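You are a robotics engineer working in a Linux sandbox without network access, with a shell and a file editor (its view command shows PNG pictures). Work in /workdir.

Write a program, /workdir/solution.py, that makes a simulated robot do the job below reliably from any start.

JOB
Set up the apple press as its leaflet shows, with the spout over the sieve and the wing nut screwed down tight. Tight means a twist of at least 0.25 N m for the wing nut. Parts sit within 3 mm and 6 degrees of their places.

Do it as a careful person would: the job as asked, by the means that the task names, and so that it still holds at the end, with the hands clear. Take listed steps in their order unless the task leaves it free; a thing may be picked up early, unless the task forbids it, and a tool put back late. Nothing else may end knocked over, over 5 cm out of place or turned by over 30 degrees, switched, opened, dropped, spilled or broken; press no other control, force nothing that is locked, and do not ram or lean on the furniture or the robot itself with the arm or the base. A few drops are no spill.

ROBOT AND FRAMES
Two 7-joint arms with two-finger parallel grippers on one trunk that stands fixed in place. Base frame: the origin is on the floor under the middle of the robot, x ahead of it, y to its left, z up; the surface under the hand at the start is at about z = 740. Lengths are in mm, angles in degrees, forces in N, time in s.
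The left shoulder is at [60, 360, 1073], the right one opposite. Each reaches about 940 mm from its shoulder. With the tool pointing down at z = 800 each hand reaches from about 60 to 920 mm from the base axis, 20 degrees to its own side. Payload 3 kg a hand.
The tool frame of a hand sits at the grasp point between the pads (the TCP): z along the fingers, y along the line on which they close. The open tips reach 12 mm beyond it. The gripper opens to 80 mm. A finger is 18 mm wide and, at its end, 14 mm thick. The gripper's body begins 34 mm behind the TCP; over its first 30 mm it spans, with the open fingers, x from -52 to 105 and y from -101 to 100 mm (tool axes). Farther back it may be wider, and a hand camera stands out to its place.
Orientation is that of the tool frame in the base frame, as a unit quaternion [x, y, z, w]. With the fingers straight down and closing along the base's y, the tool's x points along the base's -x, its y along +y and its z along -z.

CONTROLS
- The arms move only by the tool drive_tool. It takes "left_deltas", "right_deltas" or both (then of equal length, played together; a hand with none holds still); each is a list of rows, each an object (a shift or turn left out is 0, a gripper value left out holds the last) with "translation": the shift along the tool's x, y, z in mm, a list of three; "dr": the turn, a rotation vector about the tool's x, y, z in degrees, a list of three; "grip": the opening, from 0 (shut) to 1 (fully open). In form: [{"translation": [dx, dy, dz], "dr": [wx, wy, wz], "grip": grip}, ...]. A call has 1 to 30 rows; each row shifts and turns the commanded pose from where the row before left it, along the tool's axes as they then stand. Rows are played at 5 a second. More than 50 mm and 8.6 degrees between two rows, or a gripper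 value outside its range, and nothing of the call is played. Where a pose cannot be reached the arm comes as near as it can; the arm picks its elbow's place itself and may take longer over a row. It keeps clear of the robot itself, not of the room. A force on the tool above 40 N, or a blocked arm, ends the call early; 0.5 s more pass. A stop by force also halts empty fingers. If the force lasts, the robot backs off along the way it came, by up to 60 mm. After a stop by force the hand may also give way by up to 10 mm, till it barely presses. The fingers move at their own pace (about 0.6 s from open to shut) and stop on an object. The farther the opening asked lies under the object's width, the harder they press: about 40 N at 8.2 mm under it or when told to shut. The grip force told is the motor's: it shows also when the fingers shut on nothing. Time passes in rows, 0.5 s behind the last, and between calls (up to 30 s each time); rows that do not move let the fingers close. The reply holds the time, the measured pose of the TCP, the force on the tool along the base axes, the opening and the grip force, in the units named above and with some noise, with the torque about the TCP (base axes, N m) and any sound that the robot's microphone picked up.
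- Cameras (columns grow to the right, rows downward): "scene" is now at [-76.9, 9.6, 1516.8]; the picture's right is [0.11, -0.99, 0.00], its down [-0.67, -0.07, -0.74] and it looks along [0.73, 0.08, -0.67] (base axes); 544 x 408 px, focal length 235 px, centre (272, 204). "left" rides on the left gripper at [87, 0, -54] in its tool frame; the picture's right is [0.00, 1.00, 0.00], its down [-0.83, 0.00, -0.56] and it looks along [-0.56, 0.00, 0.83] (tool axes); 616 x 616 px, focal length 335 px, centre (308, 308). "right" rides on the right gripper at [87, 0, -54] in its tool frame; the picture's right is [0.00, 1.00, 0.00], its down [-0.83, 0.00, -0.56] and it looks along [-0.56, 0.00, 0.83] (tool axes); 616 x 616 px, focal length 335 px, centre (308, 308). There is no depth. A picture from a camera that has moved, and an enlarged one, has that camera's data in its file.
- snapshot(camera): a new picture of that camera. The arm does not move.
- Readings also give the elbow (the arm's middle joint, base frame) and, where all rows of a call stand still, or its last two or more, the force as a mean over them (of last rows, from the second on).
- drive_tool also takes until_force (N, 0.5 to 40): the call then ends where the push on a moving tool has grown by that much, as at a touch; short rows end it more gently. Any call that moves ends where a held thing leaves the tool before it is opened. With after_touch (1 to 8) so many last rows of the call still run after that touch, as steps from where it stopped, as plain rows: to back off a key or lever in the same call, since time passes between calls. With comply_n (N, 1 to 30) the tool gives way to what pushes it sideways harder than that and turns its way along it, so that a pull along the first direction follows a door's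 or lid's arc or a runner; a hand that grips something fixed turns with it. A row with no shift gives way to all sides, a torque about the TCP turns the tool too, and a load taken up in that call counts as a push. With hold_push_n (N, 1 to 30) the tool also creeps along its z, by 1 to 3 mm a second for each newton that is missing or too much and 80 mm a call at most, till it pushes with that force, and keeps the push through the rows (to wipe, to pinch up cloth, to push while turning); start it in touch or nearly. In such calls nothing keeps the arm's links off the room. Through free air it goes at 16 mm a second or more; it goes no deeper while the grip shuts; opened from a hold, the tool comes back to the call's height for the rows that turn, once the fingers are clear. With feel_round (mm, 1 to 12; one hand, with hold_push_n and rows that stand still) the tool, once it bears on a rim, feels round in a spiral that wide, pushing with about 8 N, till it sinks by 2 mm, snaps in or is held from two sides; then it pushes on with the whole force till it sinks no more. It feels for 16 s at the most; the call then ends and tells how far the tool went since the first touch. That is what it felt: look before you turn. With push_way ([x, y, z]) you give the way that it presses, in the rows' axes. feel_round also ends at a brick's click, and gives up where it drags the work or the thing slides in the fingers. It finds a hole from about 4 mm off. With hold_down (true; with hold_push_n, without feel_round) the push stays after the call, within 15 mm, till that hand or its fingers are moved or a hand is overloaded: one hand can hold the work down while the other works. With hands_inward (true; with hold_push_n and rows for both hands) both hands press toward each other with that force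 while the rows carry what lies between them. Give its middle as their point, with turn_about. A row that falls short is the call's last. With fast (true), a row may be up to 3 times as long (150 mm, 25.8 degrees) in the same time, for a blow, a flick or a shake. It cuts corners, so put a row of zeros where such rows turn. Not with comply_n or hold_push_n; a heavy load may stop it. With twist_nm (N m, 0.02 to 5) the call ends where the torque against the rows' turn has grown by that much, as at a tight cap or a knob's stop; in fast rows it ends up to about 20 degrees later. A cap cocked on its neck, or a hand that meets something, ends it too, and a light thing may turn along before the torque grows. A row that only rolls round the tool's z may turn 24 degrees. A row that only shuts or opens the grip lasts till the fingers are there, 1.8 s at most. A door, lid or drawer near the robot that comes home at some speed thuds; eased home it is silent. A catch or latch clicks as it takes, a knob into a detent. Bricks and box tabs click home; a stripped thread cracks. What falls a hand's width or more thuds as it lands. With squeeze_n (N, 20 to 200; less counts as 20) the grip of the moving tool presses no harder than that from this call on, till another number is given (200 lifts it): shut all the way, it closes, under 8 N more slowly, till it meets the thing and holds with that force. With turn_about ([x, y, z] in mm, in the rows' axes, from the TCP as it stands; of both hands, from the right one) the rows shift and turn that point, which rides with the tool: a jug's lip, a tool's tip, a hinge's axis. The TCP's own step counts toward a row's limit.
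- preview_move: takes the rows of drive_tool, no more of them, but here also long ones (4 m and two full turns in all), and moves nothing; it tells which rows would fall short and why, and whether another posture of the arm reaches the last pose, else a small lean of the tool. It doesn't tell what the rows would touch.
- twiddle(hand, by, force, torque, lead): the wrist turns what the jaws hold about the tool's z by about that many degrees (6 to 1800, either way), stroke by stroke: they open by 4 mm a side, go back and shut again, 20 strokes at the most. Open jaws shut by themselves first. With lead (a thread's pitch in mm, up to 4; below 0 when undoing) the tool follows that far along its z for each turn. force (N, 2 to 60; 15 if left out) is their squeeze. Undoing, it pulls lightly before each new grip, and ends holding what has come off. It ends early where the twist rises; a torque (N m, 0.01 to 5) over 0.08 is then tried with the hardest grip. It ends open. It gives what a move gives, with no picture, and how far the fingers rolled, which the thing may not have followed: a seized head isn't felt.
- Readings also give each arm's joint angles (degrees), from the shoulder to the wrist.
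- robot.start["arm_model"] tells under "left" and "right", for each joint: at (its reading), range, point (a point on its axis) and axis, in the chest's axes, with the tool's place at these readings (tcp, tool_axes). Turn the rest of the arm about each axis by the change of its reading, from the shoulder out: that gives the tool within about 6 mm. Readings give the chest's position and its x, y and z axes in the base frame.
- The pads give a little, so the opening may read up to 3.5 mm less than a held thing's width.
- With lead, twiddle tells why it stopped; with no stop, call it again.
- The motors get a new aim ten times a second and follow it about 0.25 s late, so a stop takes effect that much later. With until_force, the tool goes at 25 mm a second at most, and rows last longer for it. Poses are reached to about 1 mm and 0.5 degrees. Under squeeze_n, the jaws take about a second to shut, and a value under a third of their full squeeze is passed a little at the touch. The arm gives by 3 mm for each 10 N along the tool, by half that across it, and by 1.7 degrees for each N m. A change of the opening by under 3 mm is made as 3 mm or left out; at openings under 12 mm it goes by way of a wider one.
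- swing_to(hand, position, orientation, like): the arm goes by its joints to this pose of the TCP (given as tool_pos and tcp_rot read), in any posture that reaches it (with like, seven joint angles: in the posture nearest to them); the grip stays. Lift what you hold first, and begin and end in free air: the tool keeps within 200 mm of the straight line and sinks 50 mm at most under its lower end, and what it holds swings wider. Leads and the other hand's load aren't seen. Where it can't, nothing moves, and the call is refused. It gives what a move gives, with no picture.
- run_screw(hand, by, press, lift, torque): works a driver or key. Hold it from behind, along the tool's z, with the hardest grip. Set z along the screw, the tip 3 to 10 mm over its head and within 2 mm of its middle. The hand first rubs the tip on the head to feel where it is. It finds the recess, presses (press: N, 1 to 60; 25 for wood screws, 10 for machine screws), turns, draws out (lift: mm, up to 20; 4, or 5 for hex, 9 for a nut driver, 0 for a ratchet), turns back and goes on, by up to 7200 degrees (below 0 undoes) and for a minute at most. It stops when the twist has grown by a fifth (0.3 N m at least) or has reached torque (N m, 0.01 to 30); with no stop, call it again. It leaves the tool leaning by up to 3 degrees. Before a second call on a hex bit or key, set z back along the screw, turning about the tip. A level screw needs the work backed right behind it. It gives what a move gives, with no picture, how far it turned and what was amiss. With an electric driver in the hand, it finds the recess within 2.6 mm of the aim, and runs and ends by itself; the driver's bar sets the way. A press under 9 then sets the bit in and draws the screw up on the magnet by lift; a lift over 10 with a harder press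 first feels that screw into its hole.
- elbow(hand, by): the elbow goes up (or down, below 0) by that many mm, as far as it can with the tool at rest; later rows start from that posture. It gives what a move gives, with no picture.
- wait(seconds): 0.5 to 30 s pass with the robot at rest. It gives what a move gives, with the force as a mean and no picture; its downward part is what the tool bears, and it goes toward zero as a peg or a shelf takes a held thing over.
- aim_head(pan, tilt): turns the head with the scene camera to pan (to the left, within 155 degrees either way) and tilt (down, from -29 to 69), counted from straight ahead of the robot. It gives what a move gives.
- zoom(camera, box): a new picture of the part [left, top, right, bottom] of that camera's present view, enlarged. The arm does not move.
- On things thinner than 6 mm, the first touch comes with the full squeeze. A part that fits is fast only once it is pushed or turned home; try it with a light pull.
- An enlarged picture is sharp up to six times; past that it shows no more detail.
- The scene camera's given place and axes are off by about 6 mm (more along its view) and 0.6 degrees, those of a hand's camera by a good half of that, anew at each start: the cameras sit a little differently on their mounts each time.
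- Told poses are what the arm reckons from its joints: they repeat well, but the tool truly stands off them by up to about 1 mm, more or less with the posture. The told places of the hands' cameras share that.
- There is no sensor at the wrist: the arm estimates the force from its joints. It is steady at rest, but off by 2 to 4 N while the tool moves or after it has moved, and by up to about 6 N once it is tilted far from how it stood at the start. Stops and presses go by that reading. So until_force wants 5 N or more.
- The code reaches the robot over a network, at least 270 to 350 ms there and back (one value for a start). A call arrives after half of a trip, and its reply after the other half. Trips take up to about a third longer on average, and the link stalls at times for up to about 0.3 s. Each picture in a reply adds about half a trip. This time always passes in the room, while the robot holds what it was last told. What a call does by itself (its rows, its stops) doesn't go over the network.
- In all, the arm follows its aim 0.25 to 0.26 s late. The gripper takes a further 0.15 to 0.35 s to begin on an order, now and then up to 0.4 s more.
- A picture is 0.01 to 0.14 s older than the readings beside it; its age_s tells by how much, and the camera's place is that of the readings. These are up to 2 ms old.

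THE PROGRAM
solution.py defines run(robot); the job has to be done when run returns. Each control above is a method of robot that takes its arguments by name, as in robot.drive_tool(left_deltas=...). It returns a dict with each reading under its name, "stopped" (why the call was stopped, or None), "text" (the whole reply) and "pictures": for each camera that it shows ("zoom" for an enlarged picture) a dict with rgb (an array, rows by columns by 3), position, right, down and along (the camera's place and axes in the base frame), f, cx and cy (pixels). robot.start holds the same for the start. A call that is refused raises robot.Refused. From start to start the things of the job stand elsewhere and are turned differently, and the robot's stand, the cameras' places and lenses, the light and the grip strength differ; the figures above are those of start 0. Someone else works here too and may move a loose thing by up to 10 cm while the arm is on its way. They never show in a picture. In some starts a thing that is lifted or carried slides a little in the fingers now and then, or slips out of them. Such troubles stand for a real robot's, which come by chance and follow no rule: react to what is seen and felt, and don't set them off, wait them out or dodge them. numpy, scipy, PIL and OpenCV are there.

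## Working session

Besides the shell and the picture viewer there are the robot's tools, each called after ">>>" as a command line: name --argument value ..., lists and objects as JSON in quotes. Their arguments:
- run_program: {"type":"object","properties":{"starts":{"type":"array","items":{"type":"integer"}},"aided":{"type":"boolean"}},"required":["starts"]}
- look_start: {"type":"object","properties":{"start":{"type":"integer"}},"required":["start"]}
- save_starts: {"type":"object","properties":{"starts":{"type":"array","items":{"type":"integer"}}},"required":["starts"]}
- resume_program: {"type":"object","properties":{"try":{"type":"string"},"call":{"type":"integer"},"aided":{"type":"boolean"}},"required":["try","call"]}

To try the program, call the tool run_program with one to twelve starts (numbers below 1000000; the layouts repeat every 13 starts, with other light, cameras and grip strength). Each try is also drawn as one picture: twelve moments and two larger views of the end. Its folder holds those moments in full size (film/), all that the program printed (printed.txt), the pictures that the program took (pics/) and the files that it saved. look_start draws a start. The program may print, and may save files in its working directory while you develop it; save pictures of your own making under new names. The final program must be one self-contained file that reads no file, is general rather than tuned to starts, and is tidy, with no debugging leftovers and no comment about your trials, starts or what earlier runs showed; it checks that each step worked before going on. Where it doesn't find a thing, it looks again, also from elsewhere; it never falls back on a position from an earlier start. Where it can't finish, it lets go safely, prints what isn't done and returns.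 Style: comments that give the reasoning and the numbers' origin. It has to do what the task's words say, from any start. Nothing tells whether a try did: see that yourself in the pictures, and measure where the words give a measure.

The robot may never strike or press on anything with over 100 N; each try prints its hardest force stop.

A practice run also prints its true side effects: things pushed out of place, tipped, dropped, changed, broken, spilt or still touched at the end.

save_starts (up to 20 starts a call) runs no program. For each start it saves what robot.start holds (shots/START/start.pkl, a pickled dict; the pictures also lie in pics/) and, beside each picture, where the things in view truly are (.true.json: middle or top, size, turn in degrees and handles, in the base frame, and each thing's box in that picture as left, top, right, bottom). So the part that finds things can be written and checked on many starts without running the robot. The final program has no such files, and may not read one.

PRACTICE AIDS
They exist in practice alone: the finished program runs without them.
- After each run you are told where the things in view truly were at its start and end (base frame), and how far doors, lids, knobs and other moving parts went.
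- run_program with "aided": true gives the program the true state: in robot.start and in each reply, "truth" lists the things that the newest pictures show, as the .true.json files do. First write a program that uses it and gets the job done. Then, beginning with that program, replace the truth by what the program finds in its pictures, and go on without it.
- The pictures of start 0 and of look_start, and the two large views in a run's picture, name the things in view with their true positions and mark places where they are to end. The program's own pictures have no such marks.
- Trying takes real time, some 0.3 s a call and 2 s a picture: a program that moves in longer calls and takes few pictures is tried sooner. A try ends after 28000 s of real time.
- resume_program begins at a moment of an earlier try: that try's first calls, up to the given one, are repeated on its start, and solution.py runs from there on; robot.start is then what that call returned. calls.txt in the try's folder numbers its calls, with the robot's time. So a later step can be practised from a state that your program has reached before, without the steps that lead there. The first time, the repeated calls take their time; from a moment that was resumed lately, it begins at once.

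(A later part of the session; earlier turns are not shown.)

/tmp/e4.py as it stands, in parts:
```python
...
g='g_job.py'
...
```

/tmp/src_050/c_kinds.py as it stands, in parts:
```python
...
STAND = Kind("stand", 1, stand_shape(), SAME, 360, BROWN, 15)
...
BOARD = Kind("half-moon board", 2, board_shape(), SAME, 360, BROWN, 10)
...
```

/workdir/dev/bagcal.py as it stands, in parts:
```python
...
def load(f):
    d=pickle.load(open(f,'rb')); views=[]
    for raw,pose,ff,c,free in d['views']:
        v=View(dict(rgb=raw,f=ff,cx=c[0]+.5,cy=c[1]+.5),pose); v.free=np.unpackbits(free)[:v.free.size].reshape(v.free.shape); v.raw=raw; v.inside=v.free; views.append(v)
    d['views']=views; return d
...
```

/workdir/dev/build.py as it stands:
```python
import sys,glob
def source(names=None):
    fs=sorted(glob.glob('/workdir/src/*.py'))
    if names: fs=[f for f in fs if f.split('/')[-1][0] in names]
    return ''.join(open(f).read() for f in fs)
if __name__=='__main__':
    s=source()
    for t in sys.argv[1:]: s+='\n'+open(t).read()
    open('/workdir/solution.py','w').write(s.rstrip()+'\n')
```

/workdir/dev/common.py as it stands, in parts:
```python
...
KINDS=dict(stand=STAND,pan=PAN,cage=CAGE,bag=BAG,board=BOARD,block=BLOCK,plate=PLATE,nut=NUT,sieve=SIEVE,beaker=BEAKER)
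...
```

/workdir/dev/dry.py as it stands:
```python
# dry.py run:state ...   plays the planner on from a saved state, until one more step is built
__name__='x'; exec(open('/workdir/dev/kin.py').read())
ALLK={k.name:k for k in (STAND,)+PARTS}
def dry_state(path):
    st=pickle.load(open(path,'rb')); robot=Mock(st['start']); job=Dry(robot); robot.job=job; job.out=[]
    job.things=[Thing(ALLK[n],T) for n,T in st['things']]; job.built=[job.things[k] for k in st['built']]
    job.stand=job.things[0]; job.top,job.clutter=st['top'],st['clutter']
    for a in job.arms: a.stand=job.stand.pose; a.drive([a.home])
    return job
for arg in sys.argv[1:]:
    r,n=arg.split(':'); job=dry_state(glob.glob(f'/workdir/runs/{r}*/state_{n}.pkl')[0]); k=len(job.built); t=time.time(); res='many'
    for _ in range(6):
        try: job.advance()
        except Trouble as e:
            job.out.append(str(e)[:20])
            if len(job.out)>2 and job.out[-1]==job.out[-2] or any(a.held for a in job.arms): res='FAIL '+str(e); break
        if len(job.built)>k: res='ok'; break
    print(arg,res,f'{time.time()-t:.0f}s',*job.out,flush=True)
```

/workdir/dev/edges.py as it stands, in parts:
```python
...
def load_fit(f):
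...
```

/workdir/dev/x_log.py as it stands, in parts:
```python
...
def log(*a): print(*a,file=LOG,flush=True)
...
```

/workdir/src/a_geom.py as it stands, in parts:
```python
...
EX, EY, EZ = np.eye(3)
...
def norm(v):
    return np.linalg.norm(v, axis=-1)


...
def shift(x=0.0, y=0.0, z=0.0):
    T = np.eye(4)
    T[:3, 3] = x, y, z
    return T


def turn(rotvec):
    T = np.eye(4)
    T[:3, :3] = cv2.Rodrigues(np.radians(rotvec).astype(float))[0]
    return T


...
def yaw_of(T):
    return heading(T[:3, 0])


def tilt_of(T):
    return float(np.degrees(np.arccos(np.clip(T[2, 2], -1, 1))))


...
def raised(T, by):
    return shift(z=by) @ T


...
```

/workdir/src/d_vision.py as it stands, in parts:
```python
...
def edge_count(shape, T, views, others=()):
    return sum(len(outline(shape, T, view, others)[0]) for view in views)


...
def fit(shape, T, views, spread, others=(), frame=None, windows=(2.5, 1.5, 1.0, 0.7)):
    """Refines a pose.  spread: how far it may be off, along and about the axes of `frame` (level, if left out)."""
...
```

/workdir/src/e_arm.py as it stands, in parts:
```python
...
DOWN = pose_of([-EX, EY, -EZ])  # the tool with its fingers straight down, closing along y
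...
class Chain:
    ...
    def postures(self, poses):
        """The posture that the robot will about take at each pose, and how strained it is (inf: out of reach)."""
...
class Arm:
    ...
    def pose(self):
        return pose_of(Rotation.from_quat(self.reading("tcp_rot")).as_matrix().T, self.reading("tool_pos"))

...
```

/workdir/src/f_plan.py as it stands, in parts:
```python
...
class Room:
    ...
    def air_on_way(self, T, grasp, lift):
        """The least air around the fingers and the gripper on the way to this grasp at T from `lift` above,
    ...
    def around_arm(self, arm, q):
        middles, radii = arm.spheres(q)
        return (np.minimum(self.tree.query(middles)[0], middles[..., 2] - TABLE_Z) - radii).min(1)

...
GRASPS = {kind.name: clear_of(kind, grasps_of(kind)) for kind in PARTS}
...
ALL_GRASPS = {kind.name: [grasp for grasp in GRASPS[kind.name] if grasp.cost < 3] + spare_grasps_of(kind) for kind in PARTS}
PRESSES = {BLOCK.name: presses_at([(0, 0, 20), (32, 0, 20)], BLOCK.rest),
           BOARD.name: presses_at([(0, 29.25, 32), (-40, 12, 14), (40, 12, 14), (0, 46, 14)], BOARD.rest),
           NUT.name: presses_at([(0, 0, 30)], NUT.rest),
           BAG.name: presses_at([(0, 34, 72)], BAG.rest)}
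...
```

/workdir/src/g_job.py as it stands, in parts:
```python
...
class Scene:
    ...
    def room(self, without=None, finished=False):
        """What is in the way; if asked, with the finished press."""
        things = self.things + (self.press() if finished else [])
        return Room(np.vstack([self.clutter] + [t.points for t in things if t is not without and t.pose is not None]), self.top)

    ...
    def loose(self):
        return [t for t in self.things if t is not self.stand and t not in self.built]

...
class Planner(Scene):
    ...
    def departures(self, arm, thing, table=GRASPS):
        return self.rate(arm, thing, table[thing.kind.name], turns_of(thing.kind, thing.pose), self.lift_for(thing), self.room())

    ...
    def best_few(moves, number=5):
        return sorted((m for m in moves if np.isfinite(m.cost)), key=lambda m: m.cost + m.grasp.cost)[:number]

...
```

```bash
cd /workdir; sed -n 1,430p src/d_vision.py
```

```text
# ======================================================================================
# Vision: colours tell where to look, and a thing's edges, fitted to the picture, tell its pose.
# ======================================================================================
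class View:
    """A picture, the camera's pose, and the camera's own hand: boxes in the frame in which the camera is at `mount`."""

    def __init__(self, picture, pose, boxes=(), mount=SAME):
        self.pose, self.f = pose, picture["f"]
        self.centre = np.array([picture["cx"], picture["cy"]]) - 0.5  # pixel middles lie at half numbers
        # In logarithms, a contrast doesn't depend on the light; the 25 keeps the grain of dark places down.
        self.rgb = cv2.GaussianBlur(np.asarray(picture["rgb"], np.float32) + 25, (0, 0), 0.8)
        self.tone = np.log(self.rgb)
        self.inside = np.pad(np.ones(np.array(self.tone.shape[:2]) - 8, np.uint8), 4)
        self.hand, self.free = Shape(), self.inside.copy()  # free: the pixels that show no hand
        for box in boxes:
            self.hand.solid(rectangle(*box.T[0], *box.T[1]), *box.T[2], inv(mount))
            cv2.fillConvexPoly(self.free, cv2.convexHull(self.project(grid(*box.T), mount).round().astype(np.int32)), 0)
        green = self.tone[..., 1] - self.tone[..., [0, 2]].mean(2) > 0.05
        green &= self.tone[..., 1] - self.tone[..., 0] > 0.05
        relative = self.tone - np.median(self.tone[green] if green.any() else self.tone[0], axis=0)
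        self.colours = np.dstack([relative[..., [0, 2]] - relative[..., [1]], relative.mean(2)])

    @property
    def eye(self):
        return self.pose[:3, 3]

    def project(self, points, pose=None):
        local = apply(inv(self.pose if pose is None else pose), points)
        return local[..., :2] / np.maximum(local[..., 2:], 1.0) * self.f + self.centre

    def pixel_size(self, point):
        return max(apply(inv(self.pose), point)[2], 20.0) / self.f

    def sample(self, image, pixels):
        u, v = np.moveaxis(np.rint(pixels).astype(int), -1, 0)
        return image[np.clip(v, 0, image.shape[0] - 1), np.clip(u, 0, image.shape[1] - 1)]

    def sees(self, points):
        return self.sample(self.free, self.project(points)) > 0

    def shows(self, colour, points):
        values = self.sample(self.colours, self.project(points))
        return ((values > colour[0]) & (values < colour[1])).all(-1)


def outline(shape, T, view, others=()):
    """The edges of a shape at T that show in the view, with the things `others` in the way: their points,
    their normals in the picture, how plainly each shows, and which are drawn lines."""
    E = shape.edges
    points = apply(T, E[:, :3])
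    along, face_a, face_b = (E[:, k:k + 3] @ T[:3, :3].T for k in (3, 6, 9))
    sight, rounding = view.eye - points, E[:, 12]
    front_a, front_b = ((face * sight).sum(1) > rounding for face in (face_a, face_b))
    # A rounded edge shows where the line of sight grazes it, or, if it is narrow, between two visible faces.
    grazed = front_a ^ front_b
    outward = np.cross(along, sight)
    sine = np.minimum(rounding / np.maximum(norm(outward), 1e-9), 1.0)[:, None]
    outward, facing = unit(outward), unit(np.cross(outward, along))
    outward *= np.where((outward * (face_a + face_b)).sum(1) < 0, -1, 1)[:, None]
    points = points + rounding[:, None] * np.where(grazed[:, None], outward * np.sqrt(1 - sine ** 2) + facing * sine,
                                                   unit(face_a + face_b))
    shown = (grazed | front_a & (rounding < 3)) & (view.sample(view.inside, view.project(points)) > 0)
    for thing, pose in ((view.hand, view.pose), (shape, T), *others):
        shown[shown] = ~thing.hides(pose, points[shown], view.eye)
    points, drawn = points[shown], E[shown, 13] > 0
    tangent = view.project(points + along[shown] * 0.1) - view.project(points)
    foreshortening = norm(np.cross(along[shown], unit(sight[shown])))
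    return points, unit(tangent[:, ::-1] * (1, -1)), np.where(grazed[shown] | drawn, 1.0, 0.4) * foreshortening, drawn


def edge_count(shape, T, views, others=()):
    return sum(len(outline(shape, T, view, others)[0]) for view in views)


def nearest_edges(view, pixels, normals, drawn, reach):
    """Searches along each normal, reach pixels each way, for a step of colour (or a red line): its offset and strength."""
    offsets = span(reach.max() + 3, 0.5)
    profile = 0
    for aside in (-1.5, 0, 1.5):
        at = pixels + aside * normals[:, ::-1] * (1, -1) * ~drawn[:, None]
        at = (at[:, None] + normals[:, None] * offsets[:, None]).astype(np.float32)
        profile = profile + cv2.remap(view.rgb, at[..., 0], at[..., 1], cv2.INTER_LINEAR,
                                      borderMode=cv2.BORDER_REPLICATE) / 3
    profile = profile / profile.mean(1, keepdims=True)  # not logarithms: they would shift a blurred edge
    change = profile[:, 6:-4] - profile[:, 4:-6]
    grey = change.mean(2, keepdims=True)
    step = np.sqrt(grey[..., 0] ** 2 + 4 * ((change - grey) ** 2).sum(2))  # hue counts double: shadows have little
    red = profile[..., 0] - profile[..., 1]
    strength = np.where(drawn[:, None], np.maximum(2 * red[:, 5:-5] - red[:, :-10] - red[:, 10:], 0), step)
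    offsets, middle = offsets[6:-6], strength[:, 1:-1]
    near = np.abs(offsets) / reach[:, None]
    peaks = (middle >= strength[:, 2:]) & (middle > strength[:, :-2]) & (near <= 1)
    merit = peaks * np.sqrt(middle) * np.exp(-1.4 * near ** 2)
    best = merit.argmax(1)
    a, b, c = (strength[np.arange(len(best)), best + k] for k in range(3))
    return offsets[best] + 0.25 * (a - c) / np.minimum(a - 2 * b + c, -1e-6), b * (merit.max(1) > 0)


def adjust(scene, spread, windows):
    """Robust least squares on edges.  scene(x) lists (shape, pose, view, camera pose, things in the way); x starts
    at 0 and is expected within spread; windows are the shrinking distances (mm) within which edges are looked for.
    Returns x and the share of the edges in view that were found where the fit has them."""
    spread = np.array(spread, float)
    x, share = np.zeros(len(spread)), 0.0
    for window in windows:
        found, expected = {}, 0.0
        for k, (shape, T, view, camera, others) in enumerate(scene(x)):
            view.pose = camera
            points, normals, weights, drawn = outline(shape, T, view, others)
            if len(points) < 8:
                continue
            size, pixels = view.pixel_size(points.mean(0)), view.project(points)
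            # Where a thing has drawn lines, its other edges are lumpy cloth: four times less exact.
            loose = np.where(drawn | ~shape.edges[:, 13].any(), 1.0, 4.0)
            reach = np.maximum(2, np.maximum(window, 0.6 * loose) / size)
            offsets, strength = nearest_edges(view, pixels, normals, drawn, reach)
            real = strength > 0.03  # the grain stays under this
            found[k] = [v[real] for v in (apply(inv(T), points), pixels + normals * offsets[:, None],
                                          normals * (size / loose[:, None]), weights,
                                          np.full(len(points), max(0.5, 0.6 * size)))]
            expected += weights[real | (view.sample(view.rgb, pixels).min(1) < 265)].sum()  # glare swallows edges
        if not found:
            return x, 0.0

        def misfit(x):
            return np.concatenate([((view.project(apply(T, found[k][0]), camera) - found[k][1]) * found[k][2]).sum(1)
                                   for k, (_, T, view, camera, _) in enumerate(scene(x)) if k in found])

        weights, allowed = (np.concatenate([entry[k] for entry in found.values()]) for k in (3, 4))
        errors = misfit(x)
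        J = np.stack([(misfit(x + step) - errors) / 0.01 for step in 0.01 * np.eye(len(x))], 1)
        for _ in range(3):
            w = weights / 0.3 ** 2 / (1 + (errors / (0.25 * window)) ** 2)  # an edge is good to 0.3 mm
            step = np.linalg.solve(J.T @ (J * w[:, None]) + np.diag(spread ** -2), J.T @ (errors * w) + x / spread ** 2)
            x, errors = x - step, errors - J @ step
        share = weights[np.abs(errors) < allowed].sum() / (expected + 4)  # a few edges prove little
    return x, share


def fit(shape, T, views, spread, others=(), frame=None, windows=(2.5, 1.5, 1.0, 0.7)):
    """Refines a pose.  spread: how far it may be off, along and about the axes of `frame` (level, if left out)."""
    frame = shift(*T[:3, 3]) if frame is None else frame
    local = inv(frame) @ T

    def scene(x):
        return [(shape, frame @ nudged(SAME, x) @ local, view, view.pose, others) for view in views]

    x, share = adjust(scene, spread, windows)
    return scene(x)[0][1], share


def contrast_met(shape, poses, shifts, view, cell, others=(), most=200):
    """For each of the poses and each of its shifts: how much contrast up to `most` of the shape's edge points meet,
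    in the picture scaled to cell mm a pixel."""
    shifts = np.broadcast_to(shifts, (len(poses), *shifts.shape[-2:]))
    middles = view.project(apply(poses[0], shape.middle) + shifts[0])
    size = view.pixel_size(apply(poses[0], shape.middle) + shifts[0].mean(0))
    margin = (1.3 * shape.radius + 25) / size
    low, high = (np.clip(v, 0, view.tone.shape[1::-1]).astype(int) for v in (middles.min(0) - margin, middles.max(0) + margin))
    scores = np.zeros(shifts.shape[:2])
    if (high - low).min() < 24:
        return scores
    scale = min(1.0, size / cell)
    small = cv2.resize(view.tone[low[1]:high[1], low[0]:high[0]], None, fx=scale, fy=scale, interpolation=cv2.INTER_AREA)
    small = cv2.GaussianBlur(small, (0, 0), 0.6)
    down, right = np.gradient(small + (small - small.mean(2, keepdims=True)), axis=(0, 1))
    # Eight maps of the contrast across each direction, less that along it, and a ninth of red lines.
    maps = [norm(right * c + down * s) for c, s in arc(1.0, count=16)[:8].astype(np.float32)]
    maps = [np.maximum(maps[k] - maps[k - 4], 0) for k in range(8)]
    red = small[..., 0] - small[..., 1]
    maps.append(3 * np.maximum(red - cv2.GaussianBlur(red, (0, 0), 3), 0))
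    maps = np.stack([cv2.GaussianBlur(m / (m + 0.08), (0, 0), 0.8) for m in maps])
    maps[:, [0, -1]] = maps[:, :, [0, -1]] = 0
    for k, T in enumerate(poses):
        points, normals, weights, drawn = (v[::1 + len(v) // most] for v in outline(shape, T, view, others))
        layer = np.where(drawn, 8, np.rint(np.arctan2(normals[:, 1], normals[:, 0]) * 8 / np.pi).astype(int) % 8)
        pixels = (view.project(points + shifts[k][:, None]) - low + 0.5) * scale
        u, v = np.moveaxis(np.clip(pixels, 0, np.array(maps.shape[:0:-1]) - 1).astype(int), -1, 0)
        scores[k] = maps[layer, v, u] @ np.sqrt(weights) / (np.sqrt(weights).sum() + most / 20)
    return scores


def scan(shape, poses, shifts, views, cell, others=(), handicap=0.0):
    """Tries each of the poses with each of the shifts, and returns the one whose edges meet the most contrast."""
    scores = sum(contrast_met(shape, poses, shifts, view, cell, others) for view in views) - handicap
    i, j = np.unravel_index(scores.argmax(), scores.shape)
    return shift(*shifts[j]) @ poses[i]


def spun(kind, T, rotvecs):
    """The pose turned about the thing's middle by each of the rotation vectors.
    The pan turns about its hub: its rim then scores the same at every angle, and the spout decides."""
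    about = shift(*apply(T, kind.shape.middle * (0, 0, 1) if kind is PAN else kind.shape.middle))
    return [about @ turn(rotvec) @ inv(about) @ T for rotvec in rotvecs]


def locate(kind, T, views, within, turned, others=(), rise=0.05):
    """The pose of a thing that rests within so many mm and degrees of T, and the share of its edges found."""
    stages = [(max(1.0, within / 10), within, turned)]
    if stages[0][0] > 1.0 or kind is BAG:
        stages.append((0.5, 3.0, 7.0) if kind is BAG else (1.0, 4.0, 9.0))  # the seam's zigzag is fine
    for cell, within, turned in stages:
        poses = spun(kind, T, np.outer(span(min(turned, kind.period / 2), 3.0 * cell), EZ))
        steps = span(within, 1.5 * cell)
        T = scan(kind.shape, poses, grid(steps, steps, [0]), views[:1], cell, others)
    return fit(kind.shape, T, views, (3, 3, rise, 0.01, 0.01, 5 if kind.period else 0.01), others)


CELL = 4.0  # mm, of the maps of the table
AREA = np.arange(360, 1120, CELL), np.arange(-800, 800, CELL)  # what the two hands can reach of it, and a margin


def colour_map(colour, height, views):
    """For each cell of the level cut at this height: the share of the views in which it has that colour."""
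    cells = grid(*AREA, [TABLE_Z + height])
    seen = np.array([view.sees(cells) for view in views])
    share = (np.array([view.shows(colour, cells) for view in views]) & seen).sum(0) / np.maximum(seen.sum(0), 1)
    return share.reshape(len(AREA[0]), -1).astype(np.float32)


def table_map(views):
    """The cells of the table top: the convex hull of its large green patches."""
    green = ndimage.binary_opening(colour_map(TABLE_COLOUR, 0, views) > 0.6, np.ones((7, 7)))
    top = np.zeros(green.shape, np.uint8)
    if green.any():
        cv2.fillConvexPoly(top, cv2.convexHull(np.argwhere(green)[:, ::-1].astype(np.int32)), 1)
    return top > 0


def likely_places(kind, views, where, known, number):
    """Poses on the cells `where`, and off the known things, at which the kind's footprint fits a patch of its colour.
    The best come first."""
    patch = colour_map(kind.colour, kind.cut, views)
    rest = shift(*-apply(kind.rest, kind.shape.middle)[:2]) @ kind.rest
    skin = apply(rest, kind.shape.skin)
    half = int(norm(skin[:, :2]).max() / CELL) + 4
    angles = np.arange(0, kind.period, 15) if kind.period > 90 else [0]
    scores = []
    for angle in angles:
        inside, hull = np.zeros((2, 2 * half + 1, 2 * half + 1), np.uint8)
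        at = np.rint(apply(turn(angle * EZ), skin)[:, 1::-1] / CELL + half).astype(np.int32)
        inside[at[:, 1], at[:, 0]] = 1
        inside = cv2.morphologyEx(inside, cv2.MORPH_CLOSE, np.ones((3, 3), np.uint8))
        cv2.fillConvexPoly(hull, cv2.convexHull(at), 1)
        around = cv2.dilate(hull, np.ones((7, 7), np.uint8)) - hull
        scores.append(cv2.filter2D(patch, -1, (inside / inside.sum() - around / around.sum()).astype(np.float32)))
    best = np.max(scores, 0) * where
    peaks = np.argwhere((best == ndimage.maximum_filter(best, 9)) & (best > 0.1))
    poses = (flat_pose(AREA[0][i], AREA[1][j], TABLE_Z, angles[np.argmax([s[i, j] for s in scores])]) @ rest
             for i, j in sorted(peaks, key=lambda at: -best[tuple(at)]))
    return list(itertools.islice((T for T in poses if not overlaps(kind, T, known, 0.3)), number))


def best_views(kind, T, views, others):
    """The views that show much of a thing at T from near by, the best first."""
    def merit(view):
        return edge_count(kind.shape, T, [view], others) / norm(view.eye - T[:3, 3]) ** 0.5

    merits = [merit(view) for view in views]
    return [views[k] for k in np.argsort(merits)[::-1] if merits[k] > 0.5 * max(merits)]


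def colour_share(kind, T, views):
    """How much of a thing at T has its kind's colour."""
    points = apply(T, kind.shape.skin[::5] * 0.95 + kind.shape.middle * 0.05)
    return np.mean([view.shows(kind.colour, points)[view.sees(points)].mean() for view in views])


def detect(kind, views, where, known, number, together=3, rise=0.05):
    """Up to `number` poses of things of this kind that rest on the table and aren't among the known (shape, pose)."""
    found = []
    for T in likely_places(kind, views, where, known, number + 2):
        others = [(shape, pose) for shape, pose in known if norm(pose[:3, 3] - T[:3, 3]) < 300]
        good = best_views(kind, T, views, others)[:together]
        if good:
            T, share = locate(kind, T, good, 18, 180, others, rise)
            found.append((share * min(1.0, 2 * colour_share(kind, T, good)), T))
    poses = []
    for share, T in sorted(found, key=lambda entry: -entry[0]):
        if share > 0.42 and not overlaps(kind, T, known + [(kind.shape, pose) for pose in poses], 0.05):
            poses.append(T)
    return poses[:number]


def attitudes(kind, tilts):
    """A thing's turns, 22.5 degrees apart, that tilt it by these angles from the way it rests."""
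    round_ = kind.period < 90 or kind is PAN
    turns = []
    for tilt in tilts:
        count = max(1, round(16 * np.sin(np.radians(tilt))))
        for own in [0] if round_ else np.arange(count) * 360 / count:
            T = turn(tilt * EX) @ turn(own * EZ) @ kind.rest
            if lean_of(kind, righted(kind, T)) > tilt - 1:  # otherwise a smaller tilt looks the same
                turns += [turn(yaw * EZ) @ T for yaw in ([0] if round_ and count == 1 else np.arange(0, 360, 22.5))]
    return turns


def find_fallen(kind, views, spot, known, tilts):
    """A thing that has come to lie within 150 mm of the spot, on the table or on known things, tilted by about one
    of these angles.  Returns its pose and how well the views bear it out (0 to 1)."""
    shape, step, half = kind.shape, 8.0, 36
    heights = np.full((2 * half + 1,) * 2, TABLE_Z)
    for other, pose in known:
        points = apply(pose, other.skin[other.skin[:, 2] < 81])  # nothing stays on the spindle's tip
        at = np.clip(np.rint((points[:, :2] - spot[:2]) / step).astype(int) + half, 0, 2 * half)
        np.maximum.at(heights, tuple(at.T), points[:, 2])

    def coloured(points):
        return np.mean([view.shows(kind.colour, points) for view in views], 0)

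    # Only the 500 places that show its colour best are tried; the beaker has none, and gets the nearest.
    cells = grid(span(18, 1), span(18, 1)).astype(int) + half
    ground = np.c_[spot[:2] + (cells - half) * step, heights[tuple(cells.T)]]
    promise = coloured(ground[:, None] + grid(span(12, 12), span(12, 12), [8, 24])).mean(1) - norm(cells - half) / 100
    cells, ground = (v[np.argsort(-promise)[:500]] for v in (cells, ground))
    poses, shifts, colours = [], [], []
    for T in attitudes(kind, tilts):
        points = (shape.skin[::1 + len(shape.skin) // 240] - shape.middle) @ T[:3, :3].T
        under = cells[:, None] + np.rint(0.85 * points[:, :2] / step).astype(int)  # 0.85: room to slide into a gap
        middles = np.c_[ground[:, :2], (heights[under[..., 0], under[..., 1]] - points[:, 2]).max(1)]
        poses.append(shift(*middles[0] - apply(T, shape.middle)) @ T)
        shifts.append(middles - middles[0])
        colours.append(coloured(middles[:, None] + 0.85 * points[::10]).mean(1))
    if not poses:
        return None, 0.0
    shifts = np.array(shifts)
    scores = np.mean([contrast_met(shape, poses, shifts, view, 3.5, most=80) for view in views], 0) + 0.15 * np.array(colours)
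    turns = np.array(poses)[:, :3, :3]
    found = []
    for enough in (0.85, 0.8, 0.7, 0.65, 0.6, 0.6, 0.6, 0.6):
        i, j = np.unravel_index(scores.argmax(), scores.shape)
        found.append(settle(kind, shift(*shifts[i, j]) @ poses[i], views, known))
        alike = np.einsum("nij,ij->n", turns, turns[i]) > 1 + 2 * np.cos(np.radians(35))
        scores[np.ix_(alike, norm(ground - ground[j]) < 25)] = 0
        if max(merit for _, merit in found) > enough:
            break
    return max(found, key=lambda entry: entry[1])


def settle(kind, T, views, known):
    """Refines a pose that may be off by 12 mm and 12 degrees in every way.  Returns it, and how well it is borne out."""
    others = [(shape, pose) for shape, pose in known if norm(pose[:2, 3] - T[:2, 3]) < 220]
    for cell in (2.4, 1.2, 0.6)[:3 if kind is BAG else 2]:  # the seam's zigzag is fine
        poses = spun(kind, T, grid(*[span(4 * cell, 4 * cell)] * 3))
        T = scan(kind.shape, poses, grid(*[span(4 * cell, 1.33 * cell)] * 3), views, cell, others)
        if kind in (PAN, CAGE):  # where the spout or the slats are
            angles = span(kind.period / 2 if cell > 2 else 9, 2 * cell)
            T = scan(kind.shape, spun(kind, T, np.outer(angles, T[:3, 2])), np.zeros((1, 3)), views, cell, others)
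    T, share = fit(kind.shape, T, views, (4, 4, 4, 6, 6, 6), others, windows=(3.5, 2.5, 1.5, 1.0, 0.7))
    T = righted(kind, T)
    if lean_of(kind, T) < 6 and abs(apply(T, kind.shape.skin)[:, 2].min() - TABLE_Z) < 5:  # it rests on the table
        foot = T @ inv(kind.rest)
        resting = flat_pose(*foot[:2, 3], TABLE_Z, yaw_of(foot)) @ kind.rest
        T = fit(kind.shape, resting, views, (2, 2, 0.05, 0.01, 0.01, 3), others)[0]
    # What is mostly hidden, or lies inside another thing, fits by chance.
    shown, whole = (edge_count(kind.shape, T, views, hiding) for hiding in (others, ()))
    if overlaps(kind, T, others, 0.15, -2) or apply(T, kind.shape.skin)[:, 2].min() < TABLE_Z - 5:
        return T, 0.0
    return T, share * min(1.0, 2 * shown / max(whole, 1))


def overlaps(kind, T, things, share, gap=2.0):
    points = apply(T, kind.shape.skin[::3])
    return any((shape.distance(pose, points) < gap).mean() > share for shape, pose in things if shape.solids)


def calibrate(shots, stand):
    """Where a hand camera truly sits, from its shots (view, tool pose) of the stand, which is roughly at `stand`.
    Returns the camera's pose in the tool's frame, the stand's pose and the share of edges found."""
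    def solution(x):
        return CAMERA @ nudged(SAME, x[:6]), nudged(stand, np.r_[x[6:9], 0, 0, x[9]])

    def scene(x):
        mount, T = solution(x)
        return [(STAND.shape, T, view, shift(*wobble) @ tool @ mount, ())
                for (view, tool), wobble in zip(shots, x[10:].reshape(-1, 3))]

    # The task's figures: the mount is off by some 4 mm and 0.4 degrees, and the arm errs a little in each posture.
    spread = [4, 4, 4, 0.5, 0.5, 0.5, 8, 8, 0.3, 2] + [0.3] * 3 * len(shots)
    x, share = adjust(scene, spread, (12, 9, 7, 5, 4, 3, 2, 1.5, 1, 0.7))
    return *solution(x), share


def find_leaflet(views):
    """The leaflet's pose, or None.  It faces the robot, so its foot is a line with white behind and green in front."""
    white, green = colour_map(LEAFLET_COLOUR, 0, views), colour_map(TABLE_COLOUR, 0, views)
    found = []
    for yaw in span(30, 2):
        behind, before = strips = np.zeros((2, 131, 131), np.float32)
        for strip, (x0, x1) in zip(strips, ((2, 24), (-24, -2))):
            corners = rectangle(x0, x1, -210, 210) @ turn(-yaw * EZ)[:2, :2]
            cv2.fillConvexPoly(strip, np.rint(corners[:, ::-1] / CELL + 65).astype(np.int32), 1)
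            strip /= strip.sum()
        score = sum(cv2.filter2D(colour, -1, weights, borderType=cv2.BORDER_CONSTANT)
                    for colour, weights in ((white, 2 * behind - before), (green, before - behind)))
        i, j = np.unravel_index(score.argmax(), score.shape)
        found.append((score[i, j], flat_pose(AREA[0][i], AREA[1][j], TABLE_Z, yaw) @ shift(96.5)))
    score, pose = max(found, key=lambda entry: entry[0])
    return pose if score > 1.8 else None  # a perfect foot scores 3


def clutter(views, top, known):
    """Points on whatever else stands on the table (the leaflet, fruit), and a fence along its far edges.

    A spot in the air is free if any view shows the green table behind it; it is taken if a view shows
    something there that is neither the table nor a known thing, and it stands on other such spots."""
    leaflet = [(LEAFLET_SHAPE, pose) for pose in [find_leaflet(views)] if pose is not None]
    xs, ys, zs = AREA[0][::3], AREA[1][::3], TABLE_Z + np.arange(36, 320, 12)
    spots = grid(xs, ys, zs)
    free, strange = np.zeros((2, len(spots)), bool)
    for view in views:
        unknown = view.free.copy()
        for shape, pose in known + leaflet:
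            pixels = view.project(apply(pose, shape.skin))
            if np.abs(pixels).max() < 3000:  # not behind the camera
                cv2.fillConvexPoly(unknown, cv2.convexHull(pixels.astype(np.int32)), 0)
        free |= view.shows(TABLE_COLOUR, spots) & view.sees(spots)
        strange |= view.sample(cv2.erode(unknown, np.ones((9, 9), np.uint8)), view.project(spots)) > 0
    free, strange = (v.reshape(len(xs), len(ys), -1) for v in (free, strange))
    top = top[::3, ::3]
    base = ndimage.binary_opening(strange[..., 0] & ~free[..., 0] & ndimage.binary_erosion(top, iterations=3))
    taken = np.logical_and.accumulate(~free, axis=2) & base[..., None]
    taken &= ~ndimage.binary_erosion(taken)
    # Beyond the table there may be walls, except toward the robot.
    fence = ndimage.binary_dilation(top, iterations=3) & ~ndimage.binary_dilation(top, iterations=2)
    fence &= np.arange(len(xs))[:, None] > np.argwhere(top)[:, 0].min() + 8
    taken[..., ::2] |= fence[..., None]
    return np.vstack([spots[taken.ravel()]] + [apply(pose, shape.skin) for shape, pose in leaflet])
```

```bash
cd /workdir; grep -h "^calib" runs/06[25]_*/log.txt runs/05[5-9]_*/log.txt | awk '{print $NF}' | sort -n | awk '{a[NR]=$1} END{print NR; for(i=1;i<=6;i++) printf "%.2f ",a[i]; print a[int(NR/2)]}'
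cat > dev/t_far.py <<'EOF'
import sys; sys.argv=sys.argv[:1]
exec(open('/workdir/dev/dry.py').read())
job=dry_state('/workdir/runs/065_start121/state_407.pkl')
t=[t for t in job.loose() if t.kind is BOARD][0]; print(t.middle,yaw_of(t.pose),t.fallen,tilt_of(t.pose))
arm=job.arms[1]; print(arm.shoulder, norm((t.middle-arm.shoulder)[:2]), norm((t.points-arm.shoulder)[:,:2]).min())
for T in (GRASPS,ALL_GRASPS,PRESSES):
    print([round(m.cost,1) for m in job.best_few(job.departures(arm,t,T))])
P=PRESSES[BOARD.name]; tools=np.array([t.pose@g.pose for g in P])
for lift in (0,30,60,90):
    q,s=arm.chain.postures(raised(tools,lift)); print(lift,np.isfinite(s).sum(), s.min())
q,s=arm.chain.postures(tools); q2,s2=arm.chain.postures(raised(tools,90)); room=job.room()
for i in np.where(np.isfinite(s)&np.isfinite(s2))[0][:30]:
    print(tools[i,:3,3],tools[i,:3,2],q[i].round(),s[i].round(1),room.around_arm(arm,q[i:i+1]).round(),room.air_on_way(tools[i],P[i],90))
print(arm.chain.low,arm.chain.high)
# farthest reach by lean
for lean in (0,20,32,44,52,60):
  for z in (755,775):
    best=0
    for d in range(700,1000,4):
        T=shift(arm.shoulder[0]+d,arm.shoulder[1],z)@turn(-lean*EY)@DOWN
        for roll in (0,180):
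            q,s=arm.chain.postures((T@turn(roll*EZ))[None])
            if np.isfinite(s[0]): best=d
    print(lean,z,best)
EOF
cd dev; OMP_NUM_THREADS=1 python3 t_far.py
```

```text
95
0.21 0.80 0.82 0.83 0.83 0.83 0.8902705382040649
[ 963.93 -350.08  756.19] -134.7576994509788 True 179.56156641419432
[  59.9 -360.2 1073.1] 904.0821748885562 869.4237865183364
[]
[]
[]
0 0 inf
30 0 inf
60 0 inf
90 0 inf
[-164.  -99. -164.    6. -164.  -33. -209.] [164.  99. 164. 174. 164. 179. 119.]
0 755 796
0 775 800
20 755 852
20 775 856
32 755 876
32 775 880
44 755 884
44 775 892
52 755 884
52 775 892
60 755 876
60 775 884
```

```bash
cd /workdir; ls runs/065_start122/pics | head -5; ls runs/065_start122/fits | sed -n 20,30p; grep -n -B12 "== put" runs/065_start122/log.txt | sed -n 1,16p | cut -c1-150; cat dev/t_grip.py | head -30; cat dev/lg.py | head -20
```

```text
000_left.json
000_left.png
000_right.json
000_right.png
000_scene.json
0045_beakerb.jpg
0045_beakerb.pkl
0045_sieve.jpg
0045_sieve.pkl
0045_truth.pkl
0049_beaker.jpg
0049_beaker.pkl
0049_truth.pkl
0053_beaker.jpg
0053_beaker.pkl
0053_truth.pkl
89-     err [-0.2 -0.  -0.2 -0.2 -0.3 -0. ]
90-  52 t=128 drive l n=1  p=[560.2, 248.6, 786.9] F=[-0.6, 1.2, 0.7] M=[0.03, 0.02, 0.19] o=55.2 g=38.9 q7=-31.0 q=[-9.8, 27.3, 19.3]  
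91-  53 snapshot left 
92-     fit beaker share=0.82 d=[-0.1  -0.23 -0.06 -0.06 -0.07  0.  ] at=[560.47 248.65 739.77] yaw=120.0 tilt=0.1
93-  54 t=131 drive l n=1 {'until_force': 14.0} p=[560.5, 248.7, 817.3] F=[-1.2, 1.1, -1.4] M=[-0.01, -0.16, 0.08] o=55.2 g=39.1 q7=-33.5 q=[-12.1, 22
94-     err [ 0.3  0.1  0.4 -0.  -0.   0. ]
95-  55 t=134 drive l n=13  p=[577.8, 66.9, 874.1] F=[-1.3, 2.4, -1.3] M=[-0.11, -0.11, 0.19] o=55.2 g=38.6 q7=-18.1 q=[3.7, 26.4, 26.4]  
96-     err [-0.4 -1.1 -1.   0.3 -0.   0.2]
97-  56 snapshot left 
98-     fit beaker share=0.87 d=[-0.03  0.   -0.01 -0.01 -0.03  0.  ] at=[578.1   67.56 827.12] yaw=120.1 tilt=0.4
99-  57 t=138 drive l n=4 {'until_force': 7.0} p=[578.3, 67.9, 815.4] F=[-0.8, 0.7, -0.8] M=[-0.04, -0.09, 0.22] o=55.2 g=39.0 q7=-16.3 q=[6.0, 33.2, 
100-     err [ 0.1 -0.1 -0.7 -0.2 -0.  -0.3]
101:== put [578.14  67.92 758.22] 119.9
--
126-     err [-0.5  0.  -0.   0.1 -0.3  0.6]
127-  69 t=167 drive l n=1  p=[596.4, 528.8, 771.2] F=[-0.1, 1.4, 0.5] M=[-0.03, -0.12, 0.19] o=56.2 g=38.4 q7=-39.3 q=[-26.8, 33.2, 8.4]  
__name__='x'; exec(open('/workdir/dev/edges.py').read())
class A:
    holding=True; offset=np.zeros(3)
class J(Job):
    def __init__(s): pass
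    def shoot(s,arm): return Shot(None,s.tool,0)
    def view_of(s,arm,shot): return s.view
    def near(s,*a): return s.others
rng=np.random.default_rng(0); R={}; FIRST={}
fs=[f for f in sorted(glob.glob('/workdir/runs/02[2-9]*/fits/*_*.pkl')) if 'truth' not in f and not f.endswith('b.pkl')]
ref=None
for f in fs:
    d=pickle.load(open(f,'rb')); name=f.split('_')[-1][:-4]
    if d['frame'] is None: ref=None; continue
    if len(sys.argv)>1 and name not in sys.argv[1:]: continue
    d,v,o=load_fit(f); kind=KINDS[name]; j=J(); j.tool,j.view,j.others=d['frame'],v,o
    first=ref is None
    if first:
        a=A(); a.held=Thing(kind); a.grip=inv(d['frame'])@d['T']; ok=j.measure_grip(a,True); ref=a.grip; m=kind.shape.middle
        FIRST.setdefault(name,[]).append(f"{norm(apply(d['frame']@ref,m)-apply(d['T'],m)):.1f}{'' if ok else '!'}")
    if first: continue
    out=[]
    for slide in (np.zeros(6),np.r_[rng.uniform(-7,7),0,rng.uniform(-5,5),0,rng.uniform(-10,10),0]):
        a=A(); a.held=Thing(kind); a.grip=nudged(SAME,slide)@ref; ok=j.measure_grip(a)
        m=kind.shape.middle; out.append((ok,norm(apply(a.grip,m)-apply(ref,m)),norm(rotvec_of(a.grip@inv(ref)))))
    R.setdefault(name,[]).append((f[18:].split('/')[0][5:]+':'+f.split('/')[-1][:4],*out))
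for n,L in R.items():
    for k,t in((1,'still'),(2,'slid ')):
        e=np.array([l[k][1:] for l in L]); print(n,t,len(L),'median',np.median(e,0).round(1),'p90',np.percentile(e,90,0).round(1),*[f"{l[0]}{'' if l[k][0] else '!'}({l[k][1]:.0f},{l[k][2]:.0f})" for l in L if not l[k][0] or l[k][1]>2 or l[k][2]>4])
for n in FIRST: print(n,*FIRST[n])
import sys,re,glob
# usage: lg.py folder [from] [to] [level]   level 0: events only, 1: + fits and stops, 2: all
d=glob.glob(f'/workdir/runs/{sys.argv[1]}*/log.txt')
a,b,lv=([int(x) for x in sys.argv[2:]]+[0,99999,0][len(sys.argv)-2:])
for f in sorted(d):
    n=0; print('#',f.split('/')[-2])
    for l in open(f):
        m=re.match(r' *(\d+) ',l)
        if m: n=int(m[1])
        if not a<=n<=b: continue
        l=l.rstrip()
        if re.match(r'(stand|drip|cage|pulp|half|block|pressure|wing|sieve|beaker|STATE)',l): continue
        if m:
            if 'snapshot' in l or 'zoom' in l: continue
            if lv<2 and not (lv==1 and ('STOP' in l or 'sound' in l)): continue
            if lv<3: l=re.sub(r'M=\[[^]]*\] | q7=\S+ q=\[[^]]*\]| q7=\S+| g=\S+','',l)
            l=re.sub(r'STOP stopped in row (\d+) \(\w+ hand\):(.{0,22}).*? *(\{|$)',r'STOP\1\2 \3',l).replace("{'until_force': 7.0}",'u').replace('drive ','')
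        elif l.startswith('     err'):
            if lv<2: continue
        elif l.startswith('     fit'):
```

```bash
cd /workdir; sed -n 1,25p dev/edges.py; cat > dev/t_stand.py <<'EOF'
__name__='x'; exec(open('/workdir/dev/edges.py').read())
import re
R={}
for run in sorted(glob.glob('/workdir/runs/06[25]_*')):
    if not os.path.exists(run+'/log.txt'): continue
    last=None; state=None; fresh=False
    for l in open(run+'/log.txt'):
        m=re.match(r' *(\d+) snapshot',l)
        if m: last=int(m[1])
        if l.startswith('STATE'): state=int(l.split()[1])
        if l.startswith('== take'): fresh=True
        if l.startswith('== put') and fresh:
            fresh=False
            f=[f for f in glob.glob(f'{run}/fits/{last:04d}_*.pkl') if 'truth' not in f and not f.endswith('b.pkl')]
            if not f: continue
            d,v,o=load_fit(f[0]); name=f[0].split('_')[-1][:-4]
            st=pickle.load(open(f'{run}/state_{state}.pkl','rb')); S=st['things'][0][1]
            others=[(sh,P) for sh,P in o if sh is not STAND.shape]+[(KINDS[name].shape,d['X'])]
            n=edge_count(STAND.shape,S,[v],others)
            sh=[fit(STAND.shape,shift(*s)@S,[v],(2,2,1,.5,.5,2),others)[1] for s in ((0,0,0),(12,0,0),(0,12,0),(40,30,0),(-50,20,0))]
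            R.setdefault(name,[]).append((n,*sh))
for name,L in R.items():
    L=np.array(L); print(name,len(L),'edges min/med',L[:,0].min(),np.median(L[:,0]),'share there min/p10/med',np.percentile(L[:,1],[0,10,50]),'moved: med',np.median(L[:,2:],0),'max',L[:,2:].max(0), 'low',[tuple(l[:2].round(2).tolist()) for l in L if l[1]<0.55][:8])
EOF
cd dev; OMP_NUM_THREADS=1 timeout 550 python3 t_stand.py
```

```text
# per edge group: how often it is found, and its offsets along its two face normals.  edges.py kind
import sys; sys.path.insert(0,'/workdir/dev')
import build
_src=build.source()
build.source=lambda names=None:_src.replace("        self.edges = np.vstack([self.edges, rows])\n","        self.edges = np.vstack([self.edges, rows]); GROUP.update({r.tobytes():(id(self),len(GROUP)) for r in rows})\n").replace("EX, EY, EZ = np.eye(3)","EX, EY, EZ = np.eye(3); GROUP={}")
exec(open('/workdir/dev/common.py').read())
ALLK={k.name:k for k in (STAND,)+PARTS}
def load_fit(f):
    d=pickle.load(open(f,'rb')); run=f.split('/fits')[0]
    calls=[int(l.split()[0]) for l in open(run+'/log.txt') if ' snapshot ' in l or ' zoom ' in l]
    pf=sorted((p for p in glob.glob(run+'/pics/*.png') if '/000_' not in p),key=lambda p:int(p.split('/')[-1].split('_')[0]))[calls.index(d['pic']):]
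    rgb=np.array(Image.open(pf[0]).convert('RGB'))
    import re
    op=[float(re.search(r' o=([-\d.]+)',l)[1]) for l in open(run+'/log.txt') if re.match(r' *\d+ t=',l) and int(l.split()[0])<d['pic']][-1]
    mount=CAMERA if d['frame'] is None else inv(d['frame'])@d['pose']
    v=hand_view(dict(rgb=rgb,f=d['f'],cx=d['centre'][0]+.5,cy=d['centre'][1]+.5),d['pose']@inv(mount),mount,op); v.raw=rgb
    return d,v,[(ALLK[n].shape,P) for n,P in d['others']]
def samples(name):
    kind=KINDS[name]; out=[]
    for f in sorted(glob.glob(f'/workdir/runs/0[23]*/fits/*_{name}.pkl')):
        d=pickle.load(open(f,'rb'))
        if d['share']>0.45 and abs((d['X']@inv(kind.rest))[2,3]-740)<1.2 and lean_of(kind,d['X'])<2 and d['pic']:
            d,v,o=load_fit(f); X=d['X']@inv(kind.rest); out.append(([v],flat_pose(X[0,3],X[1,3],740,yaw_of(X))@kind.rest,o))
    out=out[::1+len(out)//60]
    CAL=pickle.load(open('/workdir/dev/cal.pkl','rb'))Traceback (most recent call last):
  File "/workdir/dev/t_stand.py", line 5, in <module>
    if not os.path.exists(run+'/log.txt'): continue
           ^^
NameError: name 'os' is not defined. Did you forget to import 'os'?
```

```bash
cd /workdir/dev; sed -i 's/^import re$/import re,os/' t_stand.py; OMP_NUM_THREADS=1 timeout 550 python3 t_stand.py
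```

```text
beaker 23 edges min/med 217.0 308.0 share there min/p10/med [0.68 0.71 0.77] moved: med [0.29 0.18 0.09 0.09] max [0.33 0.26 0.14 0.13] low []
sieve 23 edges min/med 199.0 256.0 share there min/p10/med [0.69 0.77 0.81] moved: med [0.32 0.2  0.1  0.09] max [0.4  0.3  0.17 0.15] low []
pan 23 edges min/med 11.0 20.0 share there min/p10/med [0.7  0.71 0.81] moved: med [0.36 0.42 0.09 0.  ] max [0.81 0.79 0.2  0.19] low []
cage 23 edges min/med 77.0 105.0 share there min/p10/med [0.62 0.68 0.76] moved: med [0.39 0.35 0.08 0.16] max [0.62 0.64 0.14 0.33] low []
bag 45 edges min/med 14.0 60.0 share there min/p10/med [0.56 0.58 0.69] moved: med [0.37 0.31 0.09 0.12] max [0.51 0.65 0.38 0.31] low []
board 43 edges min/med 31.0 58.0 share there min/p10/med [0.59 0.67 0.78] moved: med [0.38 0.37 0.09 0.12] max [0.59 0.61 0.24 0.29] low []
block 86 edges min/med 36.0 75.0 share there min/p10/med [0.55 0.73 0.8 ] moved: med [0.42 0.3  0.07 0.12] max [0.68 0.59 0.18 0.38] low []
plate 21 edges min/med 29.0 94.0 share there min/p10/med [0.67 0.72 0.83] moved: med [0.46 0.32 0.08 0.12] max [0.68 0.52 0.18 0.29] low []
nut 20 edges min/med 0.0 0.0 share there min/p10/med [0. 0. 0.] moved: med [0. 0. 0. 0.] max [0. 0. 0. 0.] low [(0.0, 0.0), (0.0, 0.0), (0.0, 0.0), (0.0, 0.0), (0.0, 0.0), (0.0, 0.0), (0.0, 0.0), (0.0, 0.0)]
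```

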